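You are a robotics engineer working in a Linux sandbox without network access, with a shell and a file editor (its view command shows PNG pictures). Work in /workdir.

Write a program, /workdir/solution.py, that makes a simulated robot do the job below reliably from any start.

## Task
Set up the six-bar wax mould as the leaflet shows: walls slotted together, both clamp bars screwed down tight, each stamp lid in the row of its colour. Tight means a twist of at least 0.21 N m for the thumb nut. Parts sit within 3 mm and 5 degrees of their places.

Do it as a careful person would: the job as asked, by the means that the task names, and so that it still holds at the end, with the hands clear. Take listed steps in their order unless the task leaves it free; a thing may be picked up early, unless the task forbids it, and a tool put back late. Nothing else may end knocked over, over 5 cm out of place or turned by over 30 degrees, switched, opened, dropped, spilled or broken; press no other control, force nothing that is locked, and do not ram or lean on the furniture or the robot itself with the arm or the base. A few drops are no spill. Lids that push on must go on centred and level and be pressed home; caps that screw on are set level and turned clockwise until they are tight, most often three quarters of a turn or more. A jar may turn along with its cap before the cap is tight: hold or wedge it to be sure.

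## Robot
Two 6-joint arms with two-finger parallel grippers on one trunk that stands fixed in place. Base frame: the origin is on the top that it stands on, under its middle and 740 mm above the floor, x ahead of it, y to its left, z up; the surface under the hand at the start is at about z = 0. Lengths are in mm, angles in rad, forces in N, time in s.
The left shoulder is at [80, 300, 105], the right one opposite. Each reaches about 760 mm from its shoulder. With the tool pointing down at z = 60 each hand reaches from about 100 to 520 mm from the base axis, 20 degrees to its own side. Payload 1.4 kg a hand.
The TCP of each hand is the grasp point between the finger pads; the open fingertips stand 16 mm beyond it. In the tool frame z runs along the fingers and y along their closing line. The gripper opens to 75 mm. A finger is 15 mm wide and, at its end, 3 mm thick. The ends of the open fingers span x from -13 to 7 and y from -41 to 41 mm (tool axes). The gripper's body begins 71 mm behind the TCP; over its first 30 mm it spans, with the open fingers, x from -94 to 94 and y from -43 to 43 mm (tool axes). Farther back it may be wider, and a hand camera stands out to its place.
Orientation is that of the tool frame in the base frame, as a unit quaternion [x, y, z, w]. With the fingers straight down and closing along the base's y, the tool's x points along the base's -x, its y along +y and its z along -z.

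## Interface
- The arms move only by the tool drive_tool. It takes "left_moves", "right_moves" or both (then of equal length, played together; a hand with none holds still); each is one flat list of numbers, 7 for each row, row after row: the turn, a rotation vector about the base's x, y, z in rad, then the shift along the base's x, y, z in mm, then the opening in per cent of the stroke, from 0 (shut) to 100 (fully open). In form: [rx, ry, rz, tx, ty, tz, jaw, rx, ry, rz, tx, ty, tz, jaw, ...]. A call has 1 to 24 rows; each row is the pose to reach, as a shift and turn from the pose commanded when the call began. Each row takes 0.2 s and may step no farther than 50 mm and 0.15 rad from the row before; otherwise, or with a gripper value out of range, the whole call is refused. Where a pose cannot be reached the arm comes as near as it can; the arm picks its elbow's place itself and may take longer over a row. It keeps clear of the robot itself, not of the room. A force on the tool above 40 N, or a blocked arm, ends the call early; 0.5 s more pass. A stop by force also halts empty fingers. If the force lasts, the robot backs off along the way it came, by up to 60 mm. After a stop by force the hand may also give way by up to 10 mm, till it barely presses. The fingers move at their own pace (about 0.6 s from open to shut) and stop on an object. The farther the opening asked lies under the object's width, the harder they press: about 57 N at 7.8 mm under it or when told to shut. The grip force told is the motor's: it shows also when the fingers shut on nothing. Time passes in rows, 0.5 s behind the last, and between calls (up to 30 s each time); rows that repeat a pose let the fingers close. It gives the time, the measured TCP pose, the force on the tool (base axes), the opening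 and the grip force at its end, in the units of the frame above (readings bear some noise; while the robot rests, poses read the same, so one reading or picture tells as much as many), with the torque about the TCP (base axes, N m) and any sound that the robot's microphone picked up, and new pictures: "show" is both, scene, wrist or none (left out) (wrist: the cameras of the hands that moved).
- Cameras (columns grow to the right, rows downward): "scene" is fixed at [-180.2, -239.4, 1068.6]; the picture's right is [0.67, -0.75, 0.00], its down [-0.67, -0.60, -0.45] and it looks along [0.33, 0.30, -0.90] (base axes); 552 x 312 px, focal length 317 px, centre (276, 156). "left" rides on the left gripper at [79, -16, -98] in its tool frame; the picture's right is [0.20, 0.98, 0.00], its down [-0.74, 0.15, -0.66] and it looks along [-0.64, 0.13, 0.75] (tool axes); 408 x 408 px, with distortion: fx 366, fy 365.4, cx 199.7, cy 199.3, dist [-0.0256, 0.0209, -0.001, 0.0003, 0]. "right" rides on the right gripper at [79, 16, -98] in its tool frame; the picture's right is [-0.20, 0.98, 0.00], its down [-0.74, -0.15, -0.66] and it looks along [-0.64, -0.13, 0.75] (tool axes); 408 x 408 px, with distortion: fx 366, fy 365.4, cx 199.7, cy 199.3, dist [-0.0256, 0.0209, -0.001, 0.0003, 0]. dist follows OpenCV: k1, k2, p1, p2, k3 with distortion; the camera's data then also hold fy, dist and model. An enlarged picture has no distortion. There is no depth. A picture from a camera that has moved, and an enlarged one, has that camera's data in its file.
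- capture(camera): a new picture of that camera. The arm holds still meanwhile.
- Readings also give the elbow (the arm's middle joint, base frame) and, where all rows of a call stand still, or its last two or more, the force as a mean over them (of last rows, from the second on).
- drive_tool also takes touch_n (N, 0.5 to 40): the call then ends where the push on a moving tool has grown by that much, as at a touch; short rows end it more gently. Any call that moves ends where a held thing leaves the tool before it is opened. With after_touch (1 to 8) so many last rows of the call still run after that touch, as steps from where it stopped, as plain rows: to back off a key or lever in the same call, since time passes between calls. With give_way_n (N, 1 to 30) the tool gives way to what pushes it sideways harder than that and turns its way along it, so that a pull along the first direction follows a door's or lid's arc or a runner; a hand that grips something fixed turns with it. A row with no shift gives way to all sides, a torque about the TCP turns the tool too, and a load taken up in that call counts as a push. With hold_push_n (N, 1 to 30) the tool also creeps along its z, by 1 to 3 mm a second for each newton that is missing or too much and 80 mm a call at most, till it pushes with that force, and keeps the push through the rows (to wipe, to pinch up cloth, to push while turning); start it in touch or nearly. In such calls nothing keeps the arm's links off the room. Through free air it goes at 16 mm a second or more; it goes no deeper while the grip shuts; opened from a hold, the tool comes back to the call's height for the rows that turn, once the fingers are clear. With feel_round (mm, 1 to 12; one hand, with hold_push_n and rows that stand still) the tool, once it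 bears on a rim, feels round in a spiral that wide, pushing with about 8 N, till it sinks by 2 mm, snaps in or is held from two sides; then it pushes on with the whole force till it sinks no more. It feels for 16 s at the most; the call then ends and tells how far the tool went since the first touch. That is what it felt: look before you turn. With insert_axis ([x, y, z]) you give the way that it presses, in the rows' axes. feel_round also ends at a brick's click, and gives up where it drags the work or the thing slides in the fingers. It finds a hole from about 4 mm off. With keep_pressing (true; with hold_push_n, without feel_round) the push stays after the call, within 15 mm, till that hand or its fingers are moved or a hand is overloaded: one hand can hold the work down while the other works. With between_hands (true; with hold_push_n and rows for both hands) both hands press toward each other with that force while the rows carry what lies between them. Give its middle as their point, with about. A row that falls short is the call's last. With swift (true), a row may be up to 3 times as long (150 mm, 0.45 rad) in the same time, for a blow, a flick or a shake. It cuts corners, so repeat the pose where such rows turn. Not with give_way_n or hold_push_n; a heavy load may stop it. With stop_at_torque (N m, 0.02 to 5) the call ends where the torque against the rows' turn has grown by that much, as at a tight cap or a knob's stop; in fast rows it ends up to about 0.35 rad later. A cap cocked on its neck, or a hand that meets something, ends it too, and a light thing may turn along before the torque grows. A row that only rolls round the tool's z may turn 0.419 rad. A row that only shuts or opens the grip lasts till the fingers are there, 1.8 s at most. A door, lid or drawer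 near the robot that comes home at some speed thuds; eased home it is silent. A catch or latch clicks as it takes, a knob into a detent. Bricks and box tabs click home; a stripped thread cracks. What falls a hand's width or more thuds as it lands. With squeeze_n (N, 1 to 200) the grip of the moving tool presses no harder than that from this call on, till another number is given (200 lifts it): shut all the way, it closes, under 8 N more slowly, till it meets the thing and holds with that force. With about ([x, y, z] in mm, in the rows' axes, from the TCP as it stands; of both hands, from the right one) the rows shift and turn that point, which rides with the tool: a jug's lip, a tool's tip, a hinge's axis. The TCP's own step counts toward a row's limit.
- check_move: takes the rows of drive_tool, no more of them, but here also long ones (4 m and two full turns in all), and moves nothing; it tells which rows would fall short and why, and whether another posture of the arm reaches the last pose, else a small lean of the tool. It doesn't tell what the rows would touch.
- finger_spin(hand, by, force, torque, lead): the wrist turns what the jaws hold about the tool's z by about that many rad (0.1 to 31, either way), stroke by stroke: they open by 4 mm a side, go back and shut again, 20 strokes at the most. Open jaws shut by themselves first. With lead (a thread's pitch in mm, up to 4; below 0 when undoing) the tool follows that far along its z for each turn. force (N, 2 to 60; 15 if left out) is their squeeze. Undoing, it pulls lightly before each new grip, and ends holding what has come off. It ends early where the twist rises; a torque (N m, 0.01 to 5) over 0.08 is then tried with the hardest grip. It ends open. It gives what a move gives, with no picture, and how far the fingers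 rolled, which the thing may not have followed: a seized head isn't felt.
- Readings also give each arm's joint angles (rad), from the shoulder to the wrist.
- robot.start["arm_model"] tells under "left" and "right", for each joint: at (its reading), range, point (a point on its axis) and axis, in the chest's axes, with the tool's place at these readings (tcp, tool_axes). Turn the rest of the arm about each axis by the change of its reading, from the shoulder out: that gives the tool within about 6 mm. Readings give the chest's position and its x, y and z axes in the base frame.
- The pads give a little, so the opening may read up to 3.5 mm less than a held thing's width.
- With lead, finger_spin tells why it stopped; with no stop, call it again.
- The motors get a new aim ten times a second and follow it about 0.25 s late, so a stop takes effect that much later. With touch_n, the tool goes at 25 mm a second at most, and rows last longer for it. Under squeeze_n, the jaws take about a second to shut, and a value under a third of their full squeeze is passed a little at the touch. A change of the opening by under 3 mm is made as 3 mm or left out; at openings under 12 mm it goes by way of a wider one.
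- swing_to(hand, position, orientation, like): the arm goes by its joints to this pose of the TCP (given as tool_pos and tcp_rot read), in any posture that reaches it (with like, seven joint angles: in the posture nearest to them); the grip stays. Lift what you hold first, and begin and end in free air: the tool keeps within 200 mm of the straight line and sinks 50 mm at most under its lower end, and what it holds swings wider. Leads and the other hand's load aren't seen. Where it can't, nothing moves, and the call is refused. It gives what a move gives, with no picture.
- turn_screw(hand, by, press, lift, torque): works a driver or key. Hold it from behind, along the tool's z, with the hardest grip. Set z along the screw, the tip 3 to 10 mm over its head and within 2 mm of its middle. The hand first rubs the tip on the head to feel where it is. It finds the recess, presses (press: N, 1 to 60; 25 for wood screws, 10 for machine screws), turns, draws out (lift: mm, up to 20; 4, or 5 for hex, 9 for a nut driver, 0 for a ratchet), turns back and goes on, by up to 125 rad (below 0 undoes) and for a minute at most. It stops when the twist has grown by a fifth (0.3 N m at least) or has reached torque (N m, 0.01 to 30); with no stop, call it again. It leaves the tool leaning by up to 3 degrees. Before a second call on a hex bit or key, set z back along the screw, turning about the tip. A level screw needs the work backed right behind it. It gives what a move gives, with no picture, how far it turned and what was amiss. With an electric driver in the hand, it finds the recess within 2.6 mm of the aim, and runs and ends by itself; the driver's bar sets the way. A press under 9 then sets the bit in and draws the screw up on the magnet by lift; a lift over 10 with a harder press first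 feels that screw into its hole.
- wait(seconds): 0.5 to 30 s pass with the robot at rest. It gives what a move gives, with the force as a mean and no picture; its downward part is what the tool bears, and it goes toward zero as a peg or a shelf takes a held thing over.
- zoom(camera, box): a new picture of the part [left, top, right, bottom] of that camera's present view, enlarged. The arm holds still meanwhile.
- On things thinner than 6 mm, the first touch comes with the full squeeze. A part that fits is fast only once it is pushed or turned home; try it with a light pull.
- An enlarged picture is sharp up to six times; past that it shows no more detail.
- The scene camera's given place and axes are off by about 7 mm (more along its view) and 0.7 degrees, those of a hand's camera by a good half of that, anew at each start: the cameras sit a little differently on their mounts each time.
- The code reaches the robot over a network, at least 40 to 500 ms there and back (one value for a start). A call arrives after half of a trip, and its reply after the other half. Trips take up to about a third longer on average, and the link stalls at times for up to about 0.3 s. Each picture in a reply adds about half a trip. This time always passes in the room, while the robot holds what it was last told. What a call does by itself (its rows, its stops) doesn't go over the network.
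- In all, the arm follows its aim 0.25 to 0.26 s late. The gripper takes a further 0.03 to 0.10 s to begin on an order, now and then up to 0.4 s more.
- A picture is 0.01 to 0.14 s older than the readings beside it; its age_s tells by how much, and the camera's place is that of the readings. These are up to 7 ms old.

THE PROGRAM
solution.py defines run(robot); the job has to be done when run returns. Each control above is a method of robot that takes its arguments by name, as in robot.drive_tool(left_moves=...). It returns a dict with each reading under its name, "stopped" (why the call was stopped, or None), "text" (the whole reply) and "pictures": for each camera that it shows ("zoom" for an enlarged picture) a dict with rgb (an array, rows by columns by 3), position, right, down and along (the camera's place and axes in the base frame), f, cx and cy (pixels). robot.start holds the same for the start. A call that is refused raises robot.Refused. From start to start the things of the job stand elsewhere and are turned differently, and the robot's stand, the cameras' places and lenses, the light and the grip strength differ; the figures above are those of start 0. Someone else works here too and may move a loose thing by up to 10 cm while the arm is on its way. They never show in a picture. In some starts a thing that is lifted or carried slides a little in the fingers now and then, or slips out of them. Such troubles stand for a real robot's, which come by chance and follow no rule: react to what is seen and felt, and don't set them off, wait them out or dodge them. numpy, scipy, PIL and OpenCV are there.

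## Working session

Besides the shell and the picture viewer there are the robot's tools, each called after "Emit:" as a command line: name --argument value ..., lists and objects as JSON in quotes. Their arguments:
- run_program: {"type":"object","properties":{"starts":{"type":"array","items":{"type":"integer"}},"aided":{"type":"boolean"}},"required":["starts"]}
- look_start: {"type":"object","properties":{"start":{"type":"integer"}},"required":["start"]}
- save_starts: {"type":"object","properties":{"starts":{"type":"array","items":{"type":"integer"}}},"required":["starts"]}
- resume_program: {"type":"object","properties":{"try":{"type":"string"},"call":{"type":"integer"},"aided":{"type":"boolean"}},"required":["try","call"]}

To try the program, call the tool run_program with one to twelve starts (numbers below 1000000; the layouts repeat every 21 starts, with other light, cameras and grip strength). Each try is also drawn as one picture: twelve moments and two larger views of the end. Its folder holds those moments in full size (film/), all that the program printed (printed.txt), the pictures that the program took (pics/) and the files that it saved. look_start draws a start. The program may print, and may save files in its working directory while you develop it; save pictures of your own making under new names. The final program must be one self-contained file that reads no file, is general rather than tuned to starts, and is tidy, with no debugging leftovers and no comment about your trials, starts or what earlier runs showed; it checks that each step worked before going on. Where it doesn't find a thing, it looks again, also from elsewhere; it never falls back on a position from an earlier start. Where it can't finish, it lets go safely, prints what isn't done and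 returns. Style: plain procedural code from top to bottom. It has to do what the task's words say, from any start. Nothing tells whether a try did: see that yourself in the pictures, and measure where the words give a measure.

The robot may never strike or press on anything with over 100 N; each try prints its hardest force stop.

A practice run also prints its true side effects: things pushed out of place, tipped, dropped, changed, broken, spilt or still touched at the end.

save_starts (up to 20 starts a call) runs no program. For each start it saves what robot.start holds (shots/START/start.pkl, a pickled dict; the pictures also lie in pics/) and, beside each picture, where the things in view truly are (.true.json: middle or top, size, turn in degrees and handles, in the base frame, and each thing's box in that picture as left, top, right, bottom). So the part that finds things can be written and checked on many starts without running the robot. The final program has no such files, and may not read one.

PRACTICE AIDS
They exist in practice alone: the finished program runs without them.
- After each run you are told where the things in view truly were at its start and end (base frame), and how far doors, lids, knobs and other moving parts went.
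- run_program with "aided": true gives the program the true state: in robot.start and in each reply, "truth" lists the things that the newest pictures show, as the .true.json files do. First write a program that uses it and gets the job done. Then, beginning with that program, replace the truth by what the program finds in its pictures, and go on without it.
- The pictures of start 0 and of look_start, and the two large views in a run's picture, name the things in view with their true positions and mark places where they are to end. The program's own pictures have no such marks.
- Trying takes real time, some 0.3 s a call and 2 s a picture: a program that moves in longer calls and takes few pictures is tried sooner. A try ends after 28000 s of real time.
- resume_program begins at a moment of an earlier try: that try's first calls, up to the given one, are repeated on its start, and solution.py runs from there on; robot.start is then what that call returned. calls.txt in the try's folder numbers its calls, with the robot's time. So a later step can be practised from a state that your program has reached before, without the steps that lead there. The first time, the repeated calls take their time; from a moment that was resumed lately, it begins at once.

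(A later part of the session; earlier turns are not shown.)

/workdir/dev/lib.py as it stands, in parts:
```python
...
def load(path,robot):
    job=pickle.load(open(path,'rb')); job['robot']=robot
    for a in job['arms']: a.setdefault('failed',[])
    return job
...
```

Emit:
run_program --starts '[47523,985006,789518,753420,853131,607329,991084,680306,105853,913325,151678,298432]'

```text
start 47523: the program ran to its end; ended at 1804 s after 1148 calls; force stops 0; side effects: none; picture: runs/083_start47523/film.png
truly, at the start (base frame, mm): long mould wall middle [376.0, 412.0, 21.0], turned 0.0 degrees; long mould wall middle [376.0, 448.0, 21.0], turned 0.0 degrees; long mould wall middle [376.0, 484.0, 21.0], turned 0.0 degrees; short mould wall middle [195.0, 479.0, 14.0], turned 90.0 degrees; short mould wall middle [524.0, 248.0, 14.0], turned -86.0 degrees; short mould wall middle [425.0, 728.0, 14.0], turned -38.0 degrees; clamp bar middle [207.0, 194.0, 6.0], turned -92.0 degrees; clamp bar middle [254.0, 187.0, 6.0], turned -90.0 degrees; stamp lid middle [465.0, -47.0, 16.0], turned -87.0 degrees; stamp lid middle [120.0, 108.0, 16.0], turned -74.0 degrees; stamp lid middle [308.0, -273.0, 16.0], turned 102.0 degrees; stamp lid middle [71.0, -137.0, 16.0], turned -152.0 degrees; stamp lid middle [339.0, -57.0, 16.0], turned -62.0 degrees; stamp lid middle [576.0, -173.0, 16.0], turned -131.0 degrees; thumb nut middle [417.0, -143.0, 9.0], turned 167.0 degrees; thumb nut middle [234.0, -39.0, 9.0], turned 11.0 degrees
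truly, at the end (base frame, mm): long mould wall middle [464.0, 200.0, 27.0], turned 90.0 degrees; long mould wall middle [401.0, 200.0, 27.0], turned -90.0 degrees; long mould wall middle [338.0, 200.0, 27.0], turned -90.0 degrees; short mould wall middle [401.0, 65.0, 30.0], turned 0.0 degrees; short mould wall middle [400.0, 245.0, 30.0], turned 180.0 degrees; short mould wall middle [400.0, 155.0, 30.0], turned 0.0 degrees; short mould wall middle [429.0, 733.0, 4.0], turned -37.0 degrees; clamp bar middle [207.0, 194.0, 6.0], turned -92.0 degrees; clamp bar middle [254.0, 187.0, 6.0], turned -90.0 degrees; stamp lid middle [465.0, -47.0, 16.0], turned -87.0 degrees; stamp lid middle [120.0, 108.0, 16.0], turned -74.0 degrees; stamp lid middle [308.0, -273.0, 16.0], turned 102.0 degrees; stamp lid middle [71.0, -137.0, 16.0], turned -152.0 degrees; stamp lid middle [339.0, -57.0, 16.0], turned -62.0 degrees; stamp lid middle [576.0, -173.0, 16.0], turned -131.0 degrees; thumb nut middle [417.0, -143.0, 9.0], turned 167.0 degrees
Not in place: 1 x short wall, 2 x bar, 2 x nut, 6 x lid

start 985006: the program ran to its end; ended at 1994 s after 1459 calls; force stops 0; side effects: none; picture: runs/083_start985006/film.png
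truly, at the start (base frame, mm): long mould wall middle [376.0, 212.0, 21.0], turned 0.0 degrees; long mould wall middle [376.0, 248.0, 21.0], turned 0.0 degrees; long mould wall middle [376.0, 284.0, 21.0], turned 0.0 degrees; short mould wall middle [376.0, 320.0, 18.0], turned 0.0 degrees; short mould wall middle [376.0, 356.0, 18.0], turned 0.0 degrees; short mould wall middle [304.0, 490.0, 14.0], turned -155.0 degrees; short mould wall middle [376.0, 428.0, 18.0], turned 0.0 degrees; clamp bar middle [113.0, 40.0, 6.0], turned 97.0 degrees; clamp bar middle [225.0, 31.0, 6.0], turned -88.0 degrees; stamp lid middle [485.0, -266.0, 16.0], turned -89.0 degrees; stamp lid middle [441.0, -428.0, 16.0], turned 63.0 degrees; stamp lid middle [221.0, -476.0, 16.0], turned 85.0 degrees; stamp lid middle [175.0, -173.0, 16.0], turned -11.0 degrees; stamp lid middle [405.0, -294.0, 16.0], turned -95.0 degrees; stamp lid middle [582.0, -349.0, 16.0], turned 72.0 degrees; thumb nut middle [35.0, -116.0, 9.0], turned -76.0 degrees
truly, at the end (base frame, mm): long mould wall middle [464.0, 0.0, 27.0], turned -90.0 degrees; long mould wall middle [338.0, 0.0, 27.0], turned -90.0 degrees; long mould wall middle [401.0, 0.0, 27.0], turned -90.0 degrees; short mould wall middle [401.0, 46.0, 30.0], turned 0.0 degrees; short mould wall middle [401.0, 135.0, 30.0], turned 0.0 degrees; short mould wall middle [401.0, -44.0, 30.0], turned 180.0 degrees; short mould wall middle [401.0, -134.0, 30.0], turned 0.0 degrees; clamp bar middle [323.0, 1.0, 44.0], turned 90.0 degrees; clamp bar middle [479.0, 1.0, 44.0], turned -90.0 degrees; stamp lid middle [370.0, 90.0, 54.0], turned -90.0 degrees; stamp lid middle [432.0, 91.0, 54.0], turned 90.0 degrees; stamp lid middle [369.0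, 1.0, 54.0], turned -90.0 degrees; stamp lid middle [433.0, 0.0, 54.0], turned -90.0 degrees; stamp lid middle [432.0, -89.0, 54.0], turned -90.0 degrees; stamp lid middle [369.0, -89.0, 54.0], turned 90.0 degrees; thumb nut middle [479.0, 0.0, 59.0], turned 59.0 degrees
The mould is set up.

start 789518: the program ran to its end; ended at 1897 s after 1206 calls; force stops 0; side effects: none; picture: runs/083_start789518/film.png
truly, at the start (base frame, mm): long mould wall middle [376.0, 412.0, 21.0], turned 0.0 degrees; long mould wall middle [376.0, 448.0, 21.0], turned 0.0 degrees; long mould wall middle [376.0, 484.0, 21.0], turned 0.0 degrees; short mould wall middle [376.0, 520.0, 18.0], turned 0.0 degrees; short mould wall middle [334.0, 374.0, 14.0], turned -178.0 degrees; short mould wall middle [468.0, 714.0, 14.0], turned 32.0 degrees; short mould wall middle [376.0, 628.0, 18.0], turned 0.0 degrees; clamp bar middle [162.0, 313.0, 6.0], turned 98.0 degrees; clamp bar middle [251.0, 155.0, 6.0], turned 101.0 degrees; stamp lid middle [621.0, -146.0, 16.0], turned 83.0 degrees; stamp lid middle [281.0, -281.0, 16.0], turned -79.0 degrees; stamp lid middle [141.0, -92.0, 16.0], turned 75.0 degrees; stamp lid middle [296.0, -135.0, 16.0], turned 2.0 degrees; stamp lid middle [468.0, -89.0, 16.0], turned -26.0 degrees; stamp lid middle [405.0, -217.0, 16.0], turned -66.0 degrees; thumb nut middle [365.0, -62.0, 9.0], turned 174.0 degrees
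truly, at the end (base frame, mm): long mould wall middle [464.0, 200.0, 27.0], turned 90.0 degrees; long mould wall middle [401.0, 200.0, 27.0], turned -90.0 degrees; long mould wall middle [338.0, 200.0, 27.0], turned -90.0 degrees; short mould wall middle [402.0, 65.0, 30.0], turned 0.0 degrees; short mould wall middle [402.0, 335.0, 30.0], turned 180.0 degrees; short mould wall middle [401.0, 245.0, 30.0], turned 0.0 degrees; short mould wall middle [401.0, 155.0, 30.0], turned 0.0 degrees; clamp bar middle [323.0, 201.0, 44.0], turned -90.0 degrees; clamp bar middle [479.0, 200.0, 44.0], turned -90.0 degrees; stamp lid middle [370.0, 290.0, 54.0], turned -90.0 degrees; stamp lid middle [433.0, 290.0, 54.0], turned -90.0 degrees; stamp lid middle [433.0, 200.0, 54.0], turned 90.0 degrees; stamp lid middle [370.0, 201.0, 54.0], turned 90.0 degrees; stamp lid middle [370.0, 110.0, 54.0], turned -90.0 degrees; stamp lid middle [433.0, 110.0, 54.0], turned -90.0 degrees; thumb nut middle [479.0, 200.0, 58.0], turned -172.0 degrees
The mould is set up.

start 753420: the program ran to its end; ended at 2231 s after 1239 calls; force stops 0; side effects: none; picture: runs/083_start753420/film.png
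truly, at the start (base frame, mm): long mould wall middle [376.0, 412.0, 21.0], turned 0.0 degrees; long mould wall middle [376.0, 448.0, 21.0], turned 0.0 degrees; long mould wall middle [376.0, 484.0, 21.0], turned 0.0 degrees; short mould wall middle [437.0, 698.0, 14.0], turned 168.0 degrees; short mould wall middle [376.0, 556.0, 18.0], turned 0.0 degrees; short mould wall middle [376.0, 592.0, 18.0], turned 0.0 degrees; short mould wall middle [376.0, 628.0, 18.0], turned 0.0 degrees; clamp bar middle [206.0, 195.0, 6.0], turned -91.0 degrees; clamp bar middle [261.0, 136.0, 6.0], turned -87.0 degrees; stamp lid middle [501.0, -60.0, 16.0], turned -110.0 degrees; stamp lid middle [197.0, -259.0, 16.0], turned -112.0 degrees; stamp lid middle [374.0, -191.0, 16.0], turned -105.0 degrees; stamp lid middle [193.0, -129.0, 16.0], turned -148.0 degrees; stamp lid middle [362.0, -41.0, 16.0], turned -111.0 degrees; stamp lid middle [540.0, -205.0, 16.0], turned 159.0 degrees; thumb nut middle [199.0, -28.0, 9.0], turned -54.0 degrees
truly, at the end (base frame, mm): long mould wall middle [464.0, 200.0, 27.0], turned -90.0 degrees; long mould wall middle [401.0, 200.0, 27.0], turned -90.0 degrees; long mould wall middle [338.0, 200.0, 27.0], turned -90.0 degrees; short mould wall middle [402.0, 335.0, 30.0], turned 180.0 degrees; short mould wall middle [402.0, 65.0, 30.0], turned 0.0 degrees; short mould wall middle [401.0, 154.0, 30.0], turned 0.0 degrees; short mould wall middle [401.0, 244.0, 30.0], turned 0.0 degrees; clamp bar middle [479.0, 200.0, 44.0], turned -90.0 degrees; clamp bar middle [323.0, 200.0, 44.0], turned 90.0 degrees; stamp lid middle [433.0, 290.0, 54.0], turned -90.0 degrees; stamp lid middle [369.0, 290.0, 54.0], turned -90.0 degrees; stamp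 lid middle [370.0, 199.0, 54.0], turned -90.0 degrees; stamp lid middle [433.0, 200.0, 54.0], turned -91.0 degrees; stamp lid middle [433.0, 109.0, 54.0], turned -90.0 degrees; stamp lid middle [370.0, 110.0, 54.0], turned -90.0 degrees; thumb nut middle [479.0, 200.0, 59.0], turned 12.0 degrees
The mould is set up.

start 853131: the program ran to its end; ended at 1859 s after 1409 calls; force stops 0; side effects: none; picture: runs/083_start853131/film.png
truly, at the start (base frame, mm): long mould wall middle [376.0, 212.0, 21.0], turned 0.0 degrees; long mould wall middle [376.0, 248.0, 21.0], turned 0.0 degrees; long mould wall middle [376.0, 284.0, 21.0], turned 0.0 degrees; short mould wall middle [376.0, 320.0, 18.0], turned 0.0 degrees; short mould wall middle [347.0, 509.0, 14.0], turned -138.0 degrees; short mould wall middle [376.0, 392.0, 18.0], turned 0.0 degrees; short mould wall middle [376.0, 428.0, 18.0], turned 0.0 degrees; clamp bar middle [165.0, 72.0, 6.0], turned -91.0 degrees; clamp bar middle [228.0, 6.0, 6.0], turned -90.0 degrees; stamp lid middle [466.0, -245.0, 16.0], turned -1.0 degrees; stamp lid middle [283.0, -368.0, 16.0], turned 67.0 degrees; stamp lid middle [384.0, -402.0, 16.0], turned -93.0 degrees; stamp lid middle [356.0, -240.0, 16.0], turned 86.0 degrees; stamp lid middle [129.0, -172.0, 16.0], turned -5.0 degrees; stamp lid middle [667.0, -392.0, 16.0], turned 141.0 degrees; thumb nut middle [18.0, -152.0, 9.0], turned 169.0 degrees
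truly, at the end (base frame, mm): long mould wall middle [464.0, 0.0, 27.0], turned -90.0 degrees; long mould wall middle [338.0, 0.0, 27.0], turned -90.0 degrees; long mould wall middle [401.0, 0.0, 27.0], turned -90.0 degrees; short mould wall middle [401.0, -45.0, 30.0], turned 0.0 degrees; short mould wall middle [401.0, 135.0, 30.0], turned -180.0 degrees; short mould wall middle [401.0, 45.0, 30.0], turned 0.0 degrees; short mould wall middle [400.0, -135.0, 30.0], turned 0.0 degrees; clamp bar middle [323.0, 0.0, 44.0], turned -90.0 degrees; clamp bar middle [479.0, 0.0, 44.0], turned -90.0 degrees; stamp lid middle [432.0, 90.0, 54.0], turned 90.0 degrees; stamp lid middle [370.0, 89.0, 54.0], turned -90.0 degrees; stamp lid middle [370.0, 0.0, 54.0], turned -90.0 degrees; stamp lid middle [432.0, 0.0, 54.0], turned 90.0 degrees; stamp lid middle [432.0, -89.0, 54.0], turned 90.0 degrees; stamp lid middle [369.0, -91.0, 54.0], turned -90.0 degrees; thumb nut middle [479.0, 0.0, 58.0], turned 43.0 degrees
The mould is set up.

start 607329: the program ran to its end; ended at 2448 s after 2266 calls; force stops 0; side effects: none; picture: runs/083_start607329/film.png
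truly, at the start (base frame, mm): long mould wall middle [376.0, 212.0, 21.0], turned 0.0 degrees; long mould wall middle [376.0, 248.0, 21.0], turned 0.0 degrees; long mould wall middle [376.0, 284.0, 21.0], turned 0.0 degrees; short mould wall middle [376.0, 320.0, 18.0], turned 0.0 degrees; short mould wall middle [147.0, 155.0, 14.0], turned 73.0 degrees; short mould wall middle [376.0, 392.0, 18.0], turned 0.0 degrees; short mould wall middle [376.0, 428.0, 18.0], turned 0.0 degrees; clamp bar middle [215.0, 22.0, 6.0], turned -90.0 degrees; clamp bar middle [262.0, 8.0, 6.0], turned -91.0 degrees; stamp lid middle [283.0, -416.0, 16.0], turned -177.0 degrees; stamp lid middle [162.0, -383.0, 16.0], turned -173.0 degrees; stamp lid middle [520.0, -389.0, 16.0], turned -75.0 degrees; stamp lid middle [257.0, -214.0, 16.0], turned -41.0 degrees; stamp lid middle [379.0, -235.0, 16.0], turned -88.0 degrees; stamp lid middle [529.0, -273.0, 16.0], turned 91.0 degrees; thumb nut middle [58.0, -173.0, 9.0], turned -145.0 degrees
truly, at the end (base frame, mm): long mould wall middle [464.0, 0.0, 27.0], turned -90.0 degrees; long mould wall middle [338.0, 0.0, 27.0], turned -90.0 degrees; long mould wall middle [401.0, 0.0, 27.0], turned -90.0 degrees; short mould wall middle [401.0, -45.0, 30.0], turned 0.0 degrees; short mould wall middle [401.0, -135.0, 30.0], turned 0.0 degrees; short mould wall middle [401.0, 45.0, 30.0], turned 0.0 degrees; short mould wall middle [401.0, 135.0, 30.0], turned 0.0 degrees; clamp bar middle [323.0, -1.0, 44.0], turned -90.0 degrees; clamp bar middle [479.0, 1.0, 44.0], turned -90.0 degrees; stamp lid middle [433.0, 91.0, 54.0], turned -90.0 degrees; stamp lid middle [369.0, 90.0, 54.0], turned 90.0 degrees; stamp lid middle [369.0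, 0.0, 54.0], turned -90.0 degrees; stamp lid middle [432.0, 0.0, 54.0], turned -90.0 degrees; stamp lid middle [432.0, -90.0, 54.0], turned 90.0 degrees; stamp lid middle [370.0, -90.0, 54.0], turned 90.0 degrees; thumb nut middle [323.0, 0.0, 59.0], turned -105.0 degrees
The mould is set up.

start 991084: the program ran to its end; ended at 2655 s after 1314 calls; force stops 0; side effects: none; picture: runs/083_start991084/film.png
truly, at the start (base frame, mm): long mould wall middle [376.0, 412.0, 21.0], turned 0.0 degrees; long mould wall middle [376.0, 448.0, 21.0], turned 0.0 degrees; long mould wall middle [376.0, 484.0, 21.0], turned 0.0 degrees; short mould wall middle [376.0, 520.0, 18.0], turned 0.0 degrees; short mould wall middle [376.0, 556.0, 18.0], turned 0.0 degrees; short mould wall middle [266.0, 676.0, 14.0], turned -170.0 degrees; short mould wall middle [376.0, 628.0, 18.0], turned 0.0 degrees; clamp bar middle [184.0, 205.0, 6.0], turned -102.0 degrees; clamp bar middle [258.0, 216.0, 6.0], turned -91.0 degrees; stamp lid middle [396.0, -46.0, 16.0], turned -94.0 degrees; stamp lid middle [313.0, -191.0, 16.0], turned -103.0 degrees; stamp lid middle [673.0, -166.0, 16.0], turned -63.0 degrees; stamp lid middle [280.0, -50.0, 16.0], turned -58.0 degrees; stamp lid middle [524.0, -147.0, 16.0], turned 76.0 degrees; stamp lid middle [412.0, -304.0, 16.0], turned -150.0 degrees; thumb nut middle [189.0, -38.0, 9.0], turned -159.0 degrees
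truly, at the end (base frame, mm): long mould wall middle [464.0, 200.0, 27.0], turned 90.0 degrees; long mould wall middle [401.0, 200.0, 27.0], turned -90.0 degrees; long mould wall middle [338.0, 200.0, 27.0], turned -90.0 degrees; short mould wall middle [401.0, 156.0, 30.0], turned 0.0 degrees; short mould wall middle [401.0, 245.0, 30.0], turned 180.0 degrees; short mould wall middle [401.0, 335.0, 30.0], turned 0.0 degrees; clamp bar middle [323.0, 199.0, 44.0], turned -90.0 degrees; clamp bar middle [479.0, 200.0, 44.0], turned 90.0 degrees; stamp lid middle [432.0, 290.0, 54.0], turned 90.0 degrees; stamp lid middle [369.0, 290.0, 54.0], turned -90.0 degrees; stamp lid middle [370.0, 200.0, 54.0], turned 90.0 degrees; stamp lid middle [433.0, 200.0, 54.0], turned -90.0 degrees; stamp lid middle [369.0, 109.0, 54.0], turned 90.0 degrees; stamp lid middle [432.0, 110.0, 54.0], turned -90.0 degrees; thumb nut middle [479.0, 200.0, 59.0], turned -126.0 degrees; thumb nut middle [323.0, 200.0, 59.0], turned 137.0 degrees
The mould is set up.

start 680306: the program ran to its end; ended at 3142 s after 2194 calls; force stops 0; side effects: none; picture: runs/083_start680306/film.png
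truly, at the start (base frame, mm): long mould wall middle [376.0, 212.0, 21.0], turned 0.0 degrees; long mould wall middle [376.0, 248.0, 21.0], turned 0.0 degrees; long mould wall middle [376.0, 284.0, 21.0], turned 0.0 degrees; short mould wall middle [346.0, 503.0, 14.0], turned -144.0 degrees; short mould wall middle [376.0, 356.0, 18.0], turned 0.0 degrees; short mould wall middle [376.0, 392.0, 18.0], turned 0.0 degrees; short mould wall middle [376.0, 428.0, 18.0], turned 0.0 degrees; clamp bar middle [109.0, 67.0, 6.0], turned -98.0 degrees; clamp bar middle [221.0, -10.0, 6.0], turned -103.0 degrees; stamp lid middle [498.0, -257.0, 16.0], turned -98.0 degrees; stamp lid middle [244.0, -432.0, 16.0], turned 156.0 degrees; stamp lid middle [486.0, -500.0, 16.0], turned -20.0 degrees; stamp lid middle [254.0, -243.0, 16.0], turned 14.0 degrees; stamp lid middle [407.0, -236.0, 16.0], turned -82.0 degrees; stamp lid middle [368.0, -369.0, 16.0], turned -42.0 degrees; thumb nut middle [116.0, -184.0, 9.0], turned 134.0 degrees
truly, at the end (base frame, mm): long mould wall middle [464.0, 0.0, 27.0], turned -90.0 degrees; long mould wall middle [338.0, 0.0, 27.0], turned -90.0 degrees; long mould wall middle [401.0, 0.0, 27.0], turned -90.0 degrees; short mould wall middle [401.0, 135.0, 30.0], turned 180.0 degrees; short mould wall middle [401.0, 44.0, 30.0], turned 0.0 degrees; short mould wall middle [401.0, -135.0, 30.0], turned 0.0 degrees; clamp bar middle [323.0, -1.0, 44.0], turned -89.0 degrees; clamp bar middle [479.0, 0.0, 44.0], turned -89.0 degrees; stamp lid middle [432.0, 89.0, 54.0], turned -90.0 degrees; stamp lid middle [369.0, 90.0, 54.0], turned 90.0 degrees; stamp lid middle [370.0, -1.0, 54.0], turned -90.0 degrees; stamp lid middle [433.0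, 0.0, 54.0], turned -90.0 degrees; stamp lid middle [370.0, -91.0, 54.0], turned -90.0 degrees; stamp lid middle [433.0, -90.0, 54.0], turned 90.0 degrees; thumb nut middle [323.0, 0.0, 58.0], turned -167.0 degrees; thumb nut middle [479.0, 0.0, 58.0], turned 88.0 degrees
The mould is set up.

start 105853: the program ran to its end; ended at 1982 s after 1967 calls; force stops 0; side effects: none; picture: runs/083_start105853/film.png
truly, at the start (base frame, mm): long mould wall middle [326.0, 362.0, 21.0], turned 0.0 degrees; long mould wall middle [326.0, 398.0, 21.0], turned 0.0 degrees; long mould wall middle [326.0, 434.0, 21.0], turned 0.0 degrees; short mould wall middle [326.0, 470.0, 18.0], turned 0.0 degrees; short mould wall middle [326.0, 506.0, 18.0], turned 0.0 degrees; short mould wall middle [326.0, 542.0, 18.0], turned 0.0 degrees; short mould wall middle [170.0, 633.0, 14.0], turned -143.0 degrees; clamp bar middle [148.0, 162.0, 6.0], turned -86.0 degrees; clamp bar middle [205.0, 172.0, 6.0], turned -90.0 degrees; stamp lid middle [458.0, -129.0, 16.0], turned 146.0 degrees; stamp lid middle [37.0, -125.0, 16.0], turned 135.0 degrees; stamp lid middle [333.0, -358.0, 16.0], turned -166.0 degrees; stamp lid middle [336.0, -100.0, 16.0], turned 179.0 degrees; stamp lid middle [199.0, -122.0, 16.0], turned -151.0 degrees; stamp lid middle [467.0, -300.0, 16.0], turned 15.0 degrees; thumb nut middle [32.0, 155.0, 9.0], turned 104.0 degrees
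truly, at the end (base frame, mm): long mould wall middle [414.0, 150.0, 27.0], turned -90.0 degrees; long mould wall middle [351.0, 150.0, 27.0], turned -90.0 degrees; long mould wall middle [288.0, 150.0, 27.0], turned -90.0 degrees; short mould wall middle [351.0, 105.0, 30.0], turned 0.0 degrees; short mould wall middle [351.0, 285.0, 30.0], turned 0.0 degrees; short mould wall middle [351.0, 195.0, 30.0], turned 180.0 degrees; clamp bar middle [273.0, 149.0, 44.0], turned 90.0 degrees; clamp bar middle [429.0, 151.0, 44.0], turned 90.0 degrees; stamp lid middle [320.0, 240.0, 54.0], turned 90.0 degrees; stamp lid middle [382.0, 239.0, 54.0], turned 90.0 degrees; stamp lid middle [320.0, 150.0, 54.0], turned -91.0 degrees; stamp lid middle [382.0, 151.0, 54.0], turned -90.0 degrees; stamp lid middle [383.0, 60.0, 54.0], turned 90.0 degrees; stamp lid middle [320.0, 60.0, 54.0], turned 89.0 degrees; thumb nut middle [273.0, 150.0, 58.0], turned -103.0 degrees; thumb nut middle [429.0, 150.0, 58.0], turned -87.0 degrees
The mould is set up.

start 913325: the program ran to its end; ended at 2531 s after 1474 calls; force stops 0; side effects: none; picture: runs/083_start913325/film.png
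truly, at the start (base frame, mm): long mould wall middle [376.0, 212.0, 21.0], turned 0.0 degrees; long mould wall middle [376.0, 248.0, 21.0], turned 0.0 degrees; long mould wall middle [376.0, 284.0, 21.0], turned 0.0 degrees; short mould wall middle [376.0, 320.0, 18.0], turned 0.0 degrees; short mould wall middle [376.0, 356.0, 18.0], turned 0.0 degrees; short mould wall middle [376.0, 392.0, 18.0], turned 0.0 degrees; short mould wall middle [291.0, 487.0, 14.0], turned 173.0 degrees; clamp bar middle [178.0, 141.0, 6.0], turned 95.0 degrees; clamp bar middle [261.0, -6.0, 6.0], turned -90.0 degrees; stamp lid middle [476.0, -250.0, 16.0], turned -95.0 degrees; stamp lid middle [156.0, -64.0, 16.0], turned 161.0 degrees; stamp lid middle [380.0, -244.0, 16.0], turned -88.0 degrees; stamp lid middle [389.0, -409.0, 16.0], turned -35.0 degrees; stamp lid middle [277.0, -247.0, 16.0], turned -94.0 degrees; stamp lid middle [545.0, -364.0, 16.0], turned -90.0 degrees; thumb nut middle [76.0, 40.0, 9.0], turned -178.0 degrees
truly, at the end (base frame, mm): long mould wall middle [464.0, 0.0, 27.0], turned -90.0 degrees; long mould wall middle [338.0, 0.0, 27.0], turned -90.0 degrees; long mould wall middle [401.0, 0.0, 27.0], turned -90.0 degrees; short mould wall middle [401.0, 46.0, 30.0], turned 0.0 degrees; short mould wall middle [401.0, 135.0, 30.0], turned 0.0 degrees; clamp bar middle [323.0, -1.0, 44.0], turned 90.0 degrees; clamp bar middle [479.0, -1.0, 44.0], turned -90.0 degrees; stamp lid middle [433.0, 91.0, 54.0], turned -90.0 degrees; stamp lid middle [432.0, 1.0, 54.0], turned 90.0 degrees; stamp lid middle [369.0, 0.0, 54.0], turned -90.0 degrees; stamp lid middle [432.0, -89.0, 54.0], turned -90.0 degrees; stamp lid middle [369.0, -90.0, 54.0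], turned 90.0 degrees; thumb nut middle [479.0, 0.0, 59.0], turned -47.0 degrees
The mould is set up.

start 151678: the program ran to its end; ended at 2753 s after 1722 calls; force stops 0; side effects: none; picture: runs/083_start151678/film.png
truly, at the start (base frame, mm): long mould wall middle [376.0, 212.0, 21.0], turned 0.0 degrees; long mould wall middle [376.0, 248.0, 21.0], turned 0.0 degrees; long mould wall middle [376.0, 284.0, 21.0], turned 0.0 degrees; short mould wall middle [376.0, 320.0, 18.0], turned 0.0 degrees; short mould wall middle [376.0, 356.0, 18.0], turned 0.0 degrees; short mould wall middle [376.0, 392.0, 18.0], turned 0.0 degrees; short mould wall middle [303.0, 477.0, 14.0], turned 0.0 degrees; clamp bar middle [204.0, 20.0, 6.0], turned -105.0 degrees; clamp bar middle [130.0, -180.0, 6.0], turned 177.0 degrees; stamp lid middle [640.0, -332.0, 16.0], turned 50.0 degrees; stamp lid middle [181.0, -368.0, 16.0], turned -168.0 degrees; stamp lid middle [399.0, -349.0, 16.0], turned -87.0 degrees; stamp lid middle [267.0, -256.0, 16.0], turned -162.0 degrees; stamp lid middle [429.0, -229.0, 16.0], turned 61.0 degrees; stamp lid middle [410.0, -496.0, 16.0], turned 8.0 degrees; thumb nut middle [130.0, -244.0, 9.0], turned 139.0 degrees
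truly, at the end (base frame, mm): long mould wall middle [464.0, 0.0, 27.0], turned -90.0 degrees; long mould wall middle [338.0, 0.0, 27.0], turned -90.0 degrees; long mould wall middle [401.0, 0.0, 27.0], turned -90.0 degrees; short mould wall middle [401.0, 135.0, 30.0], turned 0.0 degrees; clamp bar middle [479.0, -1.0, 44.0], turned -90.0 degrees; clamp bar middle [323.0, 1.0, 44.0], turned -90.0 degrees; stamp lid middle [432.0, 91.0, 54.0], turned 90.0 degrees; stamp lid middle [369.0, 90.0, 54.0], turned 91.0 degrees; stamp lid middle [369.0, 0.0, 54.0], turned -90.0 degrees; stamp lid middle [432.0, 0.0, 54.0], turned 90.0 degrees; stamp lid middle [433.0, -90.0, 54.0], turned 90.0 degrees; stamp lid middle [369.0, -89.0, 54.0], turned -90.0 degrees; thumb nut middle [479.0, 0.0, 59.0], turned 141.0 degrees; thumb nut middle [323.0, 0.0, 59.0], turned 84.0 degrees
The mould is set up.

start 298432: the program ran to its end; ended at 2254 s after 1531 calls; force stops 0; side effects: none; picture: runs/083_start298432/film.png
truly, at the start (base frame, mm): long mould wall middle [376.0, 212.0, 21.0], turned 0.0 degrees; long mould wall middle [376.0, 248.0, 21.0], turned 0.0 degrees; long mould wall middle [376.0, 284.0, 21.0], turned 0.0 degrees; short mould wall middle [376.0, 320.0, 18.0], turned 0.0 degrees; short mould wall middle [376.0, 356.0, 18.0], turned 0.0 degrees; short mould wall middle [304.0, 490.0, 14.0], turned -155.0 degrees; short mould wall middle [376.0, 428.0, 18.0], turned 0.0 degrees; clamp bar middle [113.0, 40.0, 6.0], turned 97.0 degrees; clamp bar middle [225.0, 31.0, 6.0], turned -88.0 degrees; stamp lid middle [485.0, -266.0, 16.0], turned -89.0 degrees; stamp lid middle [441.0, -428.0, 16.0], turned 63.0 degrees; stamp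 lid middle [221.0, -476.0, 16.0], turned 85.0 degrees; stamp lid middle [175.0, -173.0, 16.0], turned -11.0 degrees; stamp lid middle [405.0, -294.0, 16.0], turned -95.0 degrees; stamp lid middle [582.0, -349.0, 16.0], turned 72.0 degrees; thumb nut middle [35.0, -116.0, 9.0], turned -76.0 degrees
truly, at the end (base frame, mm): long mould wall middle [464.0, 0.0, 27.0], turned -90.0 degrees; long mould wall middle [338.0, 0.0, 27.0], turned -90.0 degrees; long mould wall middle [401.0, 0.0, 27.0], turned -90.0 degrees; short mould wall middle [401.0, 46.0, 30.0], turned 0.0 degrees; short mould wall middle [402.0, 135.0, 30.0], turned 0.0 degrees; short mould wall middle [401.0, -44.0, 30.0], turned 180.0 degrees; clamp bar middle [323.0, 1.0, 44.0], turned 89.0 degrees; clamp bar middle [479.0, 1.0, 44.0], turned -90.0 degrees; stamp lid middle [432.0, 90.0, 54.0], turned -90.0 degrees; stamp lid middle [370.0, 90.0, 54.0], turned 89.0 degrees; stamp lid middle [369.0, 0.0, 54.0], turned 90.0 degrees; stamp lid middle [433.0, 0.0, 54.0], turned -90.0 degrees; stamp lid middle [369.0, -90.0, 54.0], turned 90.0 degrees; thumb nut middle [479.0, 0.0, 59.0], turned 64.0 degrees; thumb nut middle [323.0, 0.0, 59.0], turned 91.0 degrees
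The mould is set up.
```

```bash
cd /workdir && ls runs/083_start47523/pics | grep png | tail -75 | tr '\n' ' '; echo; sed -n '1,3p' runs/083_start47523/calls.txt | cut -c1-300; grep -n -i "capture\|zoom" runs/083_start47523/calls.txt | tail -70 | cut -c1-80 | tr '\n' ';'; cat tmp/old.py; cat tmp/mm.py
```

```text
764_left.png 767_left.png 770_left.png 773_left.png 776_left.png 779_left.png 782_left.png 785_left.png 788_left.png 791_left.png 795_left.png 798_left.png 801_left.png 804_left.png 807_left.png 810_left.png 813_left.png 816_left.png 819_left.png 822_left.png 825_left.png 828_left.png 831_left.png 835_left.png 840_left.png 843_left.png 846_left.png 849_left.png 852_left.png 855_left.png 858_left.png 861_left.png 864_left.png 867_left.png 871_left.png 875_right.png 878_right.png 882_right.png 885_right.png 888_right.png 891_right.png 894_right.png 897_right.png 900_right.png 903_right.png 906_right.png 909_right.png 912_right.png 915_right.png 918_right.png 922_right.png 925_right.png 928_right.png 932_right.png 935_right.png 939_right.png 942_right.png 946_left.png 949_left.png 952_left.png 956_right.png 959_right.png 962_right.png 965_right.png 968_right.png 971_right.png 975_right.png 978_right.png 981_right.png 984_right.png 987_right.png 990_right.png 993_right.png 996_right.png 999_right.png 
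1 0.1 s capture
2 0.5 s capture
3 4.2 s drive_tool
934:934 1485.8 s capture;937:937 1489.3 s capture;940:940 1492.5 s capture;943:943 1495.8 s capture;946:946 1499.5 s capture;949:949 1503.0 s capture;952:952 1506.9 s capture;955:955 1511.3 s capture;958:958 1515.3 s capture;961:961 1518.8 s capture;964:964 1522.9 s capture;968:968 1534.7 s capture;971:971 1538.1 s capture;974:974 1542.2 s capture;977:977 1547.4 s capture;980:980 1552.4 s capture;983:983 1556.5 s capture;986:986 1560.0 s capture;990:990 1569.3 s capture;995:995 1583.4 s capture;998:998 1588.4 s capture;1001:1001 1592.4 s capture;1004:1004 1598.5 s capture;1007:1007 1602.8 s capture;1010:1010 1606.9 s capture;1013:1013 1610.9 s capture;1016:1016 1614.9 s capture;1019:1019 1618.8 s capture;1022:1022 1622.9 s capture;1025:1025 1626.4 s capture;1028:1028 1630.7 s capture;1031:1031 1634.9 s capture;1034:1034 1638.3 s capture;1037:1037 1643.0 s capture;1040:1040 1646.3 s capture;1043:1043 1649.8 s capture;1046:1046 1653.2 s capture;1049:1049 1656.7 s capture;1052:1052 1660.4 s capture;1055:1055 1664.6 s capture;1058:1058 1669.5 s capture;1061:1061 1673.7 s capture;1064:1064 1677.2 s capture;1067:1067 1680.6 s capture;1070:1070 1684.2 s capture;1074:1074 1697.6 s capture;1077:1077 1702.7 s capture;1080:1080 1706.5 s capture;1083:1083 1713.2 s capture;1086:1086 1716.9 s capture;1089:1089 1720.2 s capture;1092:1092 1723.9 s capture;1095:1095 1727.3 s capture;1098:1098 1731.4 s capture;1101:1101 1735.4 s capture;1104:1104 1739.5 s capture;1107:1107 1743.2 s capture;1110:1110 1747.2 s capture;1113:1113 1750.9 s capture;1116:1116 1754.4 s capture;1119:1119 1757.9 s capture;1122:1122 1762.0 s capture;1125:1125 1765.8 s capture;1128:1128 1772.1 s capture;1131:1131 1776.5 s capture;1134:1134 1780.0 s capture;1137:1137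 1783.2 s capture;1140:1140 1786.8 s capture;1143:1143 1790.7 s capture;1147:1147 1798.9 s capture;"""views from the pictures of an unlogged run, with the arm errors of a logged run on the same start"""
import sys,json,glob,re; sys.path.insert(0,'/workdir/dev')
from lib import *
import lib
from PIL import Image
def old_view(job,run,name):
    R='/workdir/runs/%s/pics/'%run; hand=name.split('_')[1]; arm=job['arms'][HANDS.index(hand)]
    d=json.load(open(R+name+'.json')); d['rgb']=np.array(Image.open(R+name+'.png').convert('RGB'))
    s=SIDE[hand]
    M=np.eye(4); M[:3,:3]=Rotation.from_matrix(np.column_stack([[0.2*s,0.98,0],[-0.74,0.15*s,-0.66],[-0.64,0.13*s,0.75]])).as_matrix(); M[:3,3]=(79,-16*s,-98)
    d0=json.load(open(R+'000_%s.json'%hand))
    q=joints_for(hand,given_pose(d)@inverse(job.get('m0',{}).get(hand,M)))[0]
    v=make_view(d,None); v.update(arm=arm,q=q,opening=75,name=name)
    return hang(v)
def names(run,lo,hi):
    n=[f.split('/')[-1][:-4] for f in glob.glob('/workdir/runs/%s/pics/*.png'%run) if 'scene' not in f]
    return sorted([x for x in n if lo<=int(x.split('_')[0])<=hi],key=lambda x:int(x.split('_')[0]))
import sys,cv2,numpy as np
out=sys.argv[1]; cols=int(sys.argv[2]); sc=float(sys.argv[3]); fs=sys.argv[4:]
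ims=[cv2.imread(f) for f in fs]
ims=[cv2.resize(i,None,fx=sc,fy=sc,interpolation=cv2.INTER_CUBIC if sc>1 else cv2.INTER_AREA) for i in ims]
h=max(i.shape[0] for i in ims); w=max(i.shape[1] for i in ims)
rows=(len(ims)+cols-1)//cols
M=np.zeros((rows*h,cols*w,3),np.uint8)
for k,i in enumerate(ims):
    cv2.putText(i,fs[k].split('/')[-1][:-4],(3,12),0,0.45,(0,255,255),1)
    M[k//cols*h:k//cols*h+i.shape[0],k%cols*w:k%cols*w+i.shape[1]]=i
cv2.imwrite(out,M)
```

```bash
cd /workdir && awk '{print $1,$2,$4}' runs/083_start47523/calls.txt | awk 'NR>1 && ($2-p>8){print "gap",$0,$2-p} {p=$2}' | tail -30 | tr '\n' ';'; echo; ls runs/083_start47523/pics | grep png | sort -n | awk -F_ '$1>380 && $1<770' | tr '\n' ' '
```

```text
gap 195 321.8 drive_tool 31.6;
383_left.png 388_left.png 396_left.png 399_left.png 410_left.png 415_left.png 419_left.png 422_left.png 428_left.png 432_left.png 443_left.png 449_left.png 453_left.png 461_left.png 465_left.png 469_left.png 473_left.png 482_left.png 486_right.png 489_right.png 492_right.png 495_right.png 498_right.png 501_right.png 504_right.png 508_right.png 511_right.png 514_right.png 517_right.png 520_right.png 523_right.png 526_right.png 529_right.png 532_right.png 535_right.png 540_right.png 543_right.png 546_right.png 549_right.png 552_right.png 555_right.png 558_right.png 561_right.png 564_right.png 567_right.png 572_right.png 577_left.png 580_left.png 583_left.png 586_left.png 589_left.png 592_left.png 597_right.png 600_right.png 603_right.png 606_right.png 609_right.png 612_right.png 615_right.png 618_right.png 621_right.png 624_right.png 627_right.png 630_right.png 634_right.png 637_right.png 640_right.png 643_right.png 646_right.png 649_right.png 652_right.png 655_right.png 658_right.png 661_right.png 664_right.png 668_right.png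 672_right.png 676_right.png 679_right.png 682_right.png 685_right.png 688_right.png 691_right.png 694_right.png 697_right.png 700_right.png 706_left.png 709_left.png 712_left.png 715_left.png 718_left.png 721_left.png 724_left.png 727_left.png 730_left.png 733_left.png 736_left.png 739_left.png 742_left.png 745_left.png 749_left.png 752_left.png 755_left.png 758_left.png 761_left.png 764_left.png 767_left.png 
```

```bash
cd /workdir && R=runs/083_start47523/pics; python3 tmp/mm.py tmp/a.png 6 0.68 $(for n in 383 388 396 399 410 415 419 422 428 432 443 449 453 461 465 469 473 482; do echo $R/${n}_left.png; done) $(for n in 577 580 583 586 589 592; do echo $R/${n}_left.png; done); sed -n '425,485p' runs/083_start47523/calls.txt | cut -c1-40 | tr '\n' ';'
```

```text
425 720.0 s capture;426 721.3 s drive_tool;427 722.6 s drive_tool;428 724.0 s drive_tool;429 725.7 s drive_tool;430 728.1 s drive_tool;431 729.6 s drive_tool;432 730.9 s wait;433 731.1 s capture;434 736.7 s drive_tool;435 741.2 s drive_tool;436 742.4 s wait;437 742.6 s capture;438 745.1 s drive_tool;439 746.3 s wait;440 746.5 s capture;441 748.5 s drive_tool;442 749.7 s wait;443 749.9 s capture;444 752.0 s drive_tool;445 753.2 s wait;446 753.5 s capture;447 755.3 s drive_tool;448 756.5 s wait;449 756.8 s capture;450 761.3 s drive_tool;451 762.5 s wait;452 762.7 s capture;453 764.6 s drive_tool;454 765.9 s wait;455 766.1 s capture;456 768.1 s drive_tool;457 769.3 s wait;458 769.5 s capture;459 772.3 s drive_tool;460 773.6 s wait;461 773.8 s capture;462 775.8 s drive_tool;463 777.0 s wait;464 777.2 s capture;465 779.0 s drive_tool;466 780.2 s wait;467 780.4 s capture;468 782.6 s drive_tool;469 783.8 s wait;470 784.0 s capture;471 786.2 s drive_tool;472 787.4 s wait;473 787.6 s capture;474 790.0 s drive_tool;475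 791.3 s wait;476 791.5 s capture;477 793.6 s drive_tool;478 794.8 s wait;479 795.0 s capture;480 798.6 s drive_tool;481 799.8 s wait;482 800.0 s capture;483 802.4 s drive_tool;484 803.7 s wait;485 803.9 s capture;
```

View /workdir/tmp/a.png

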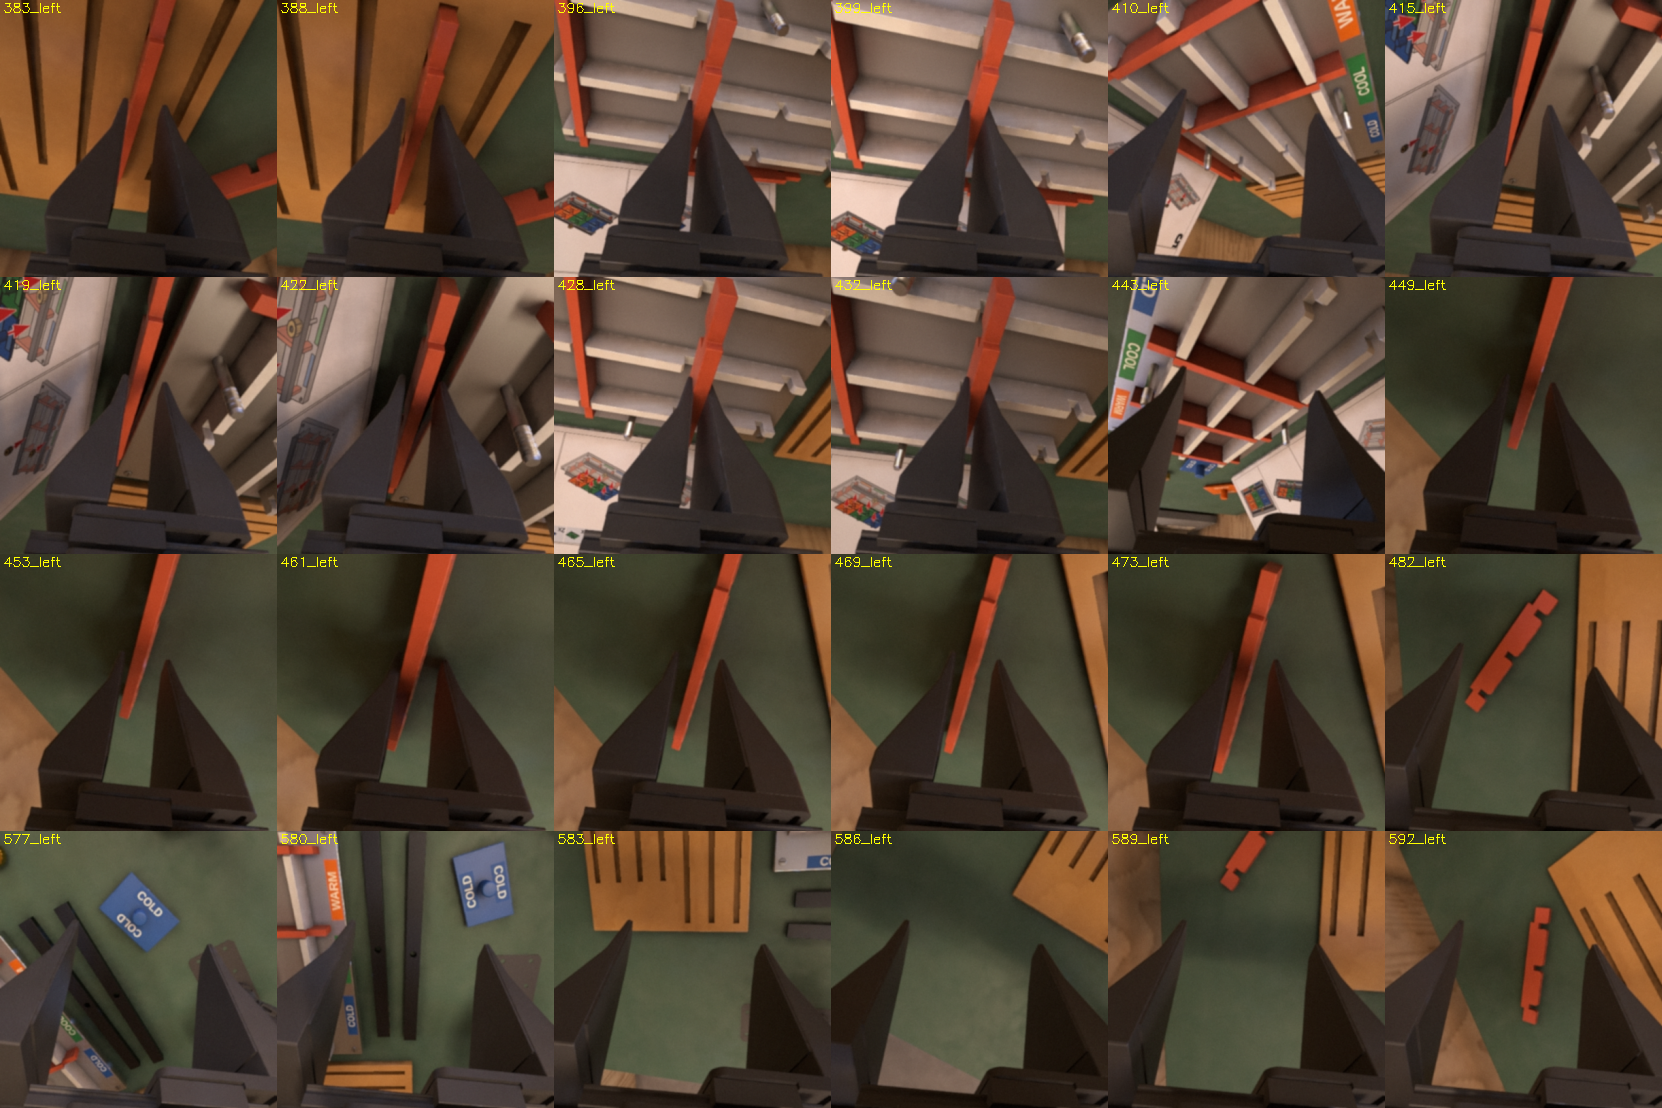

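```bash
cd /workdir && sed -n '392,434p' runs/083_start47523/calls.txt | cut -c1-60 | tr '\n' ';'; R=runs/083_start47523/pics; python3 tmp/mm.py tmp/a.png 3 1.3 $(for n in 449 453 461 465 469 473; do echo $R/${n}_left.png; done); for n in 449 453 461 465 469 473 482; do python3 -c "
import json;d=json.load(open('$R/${n}_left.json'));print($n,d['position'],d['along'],d['right'])"; done
```

```text
392 672.0 s drive_tool;393 675.8 s drive_tool;394 677.4 s drive_tool;395 678.6 s wait;396 678.8 s capture;397 681.1 s drive_tool;398 686.9 s drive_tool;399 691.8 s drive_tool;400 693.0 s wait;401 693.2 s capture;402 693.7 s check_move;403 694.8 s drive_tool;404 696.1 s wait;405 696.3 s capture;406 697.6 s drive_tool;407 698.8 s drive_tool;408 699.9 s drive_tool;409 701.0 s drive_tool;410 702.3 s drive_tool;411 704.7 s drive_tool;412 705.9 s wait;413 706.1 s capture;414 708.0 s drive_tool;415 710.9 s drive_tool;416 712.1 s wait;417 712.3 s capture;418 712.8 s check_move;419 714.1 s drive_tool;420 715.3 s wait;421 715.6 s capture;422 716.9 s drive_tool;423 718.6 s drive_tool;424 719.8 s wait;425 720.0 s capture;426 721.3 s drive_tool;427 722.6 s drive_tool;428 724.0 s drive_tool;429 725.7 s drive_tool;430 728.1 s drive_tool;431 729.6 s drive_tool;432 730.9 s wait;433 731.1 s capture;434 736.7 s drive_tool;449 [465.1, 687.1, 147.5] [-0.5109, 0.5105, -0.6916] [-0.4011, -0.8532, -0.3335]
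453 [461.1, 682.1, 157.6] [-0.4974, 0.5136, -0.6992] [-0.3964, -0.8514, -0.3435]
461 [462.7, 686.2, 123.1] [-0.5116, 0.5039, -0.6959] [-0.4018, -0.8562, -0.3247]
465 [492.5, 657.0, 173.0] [-0.4292, 0.4952, -0.7553] [-0.3934, -0.8553, -0.3372]
469 [498.0, 650.0, 171.8] [-0.4377, 0.4949, -0.7507] [-0.3979, -0.8553, -0.3319]
473 [498.7, 649.0, 151.5] [-0.4317, 0.4936, -0.755] [-0.3992, -0.8551, -0.3308]
482 [421.7, 639.6, 321.6] [-0.1281, 0.2981, -0.9459] [0.0186, -0.9529, -0.3027]
```

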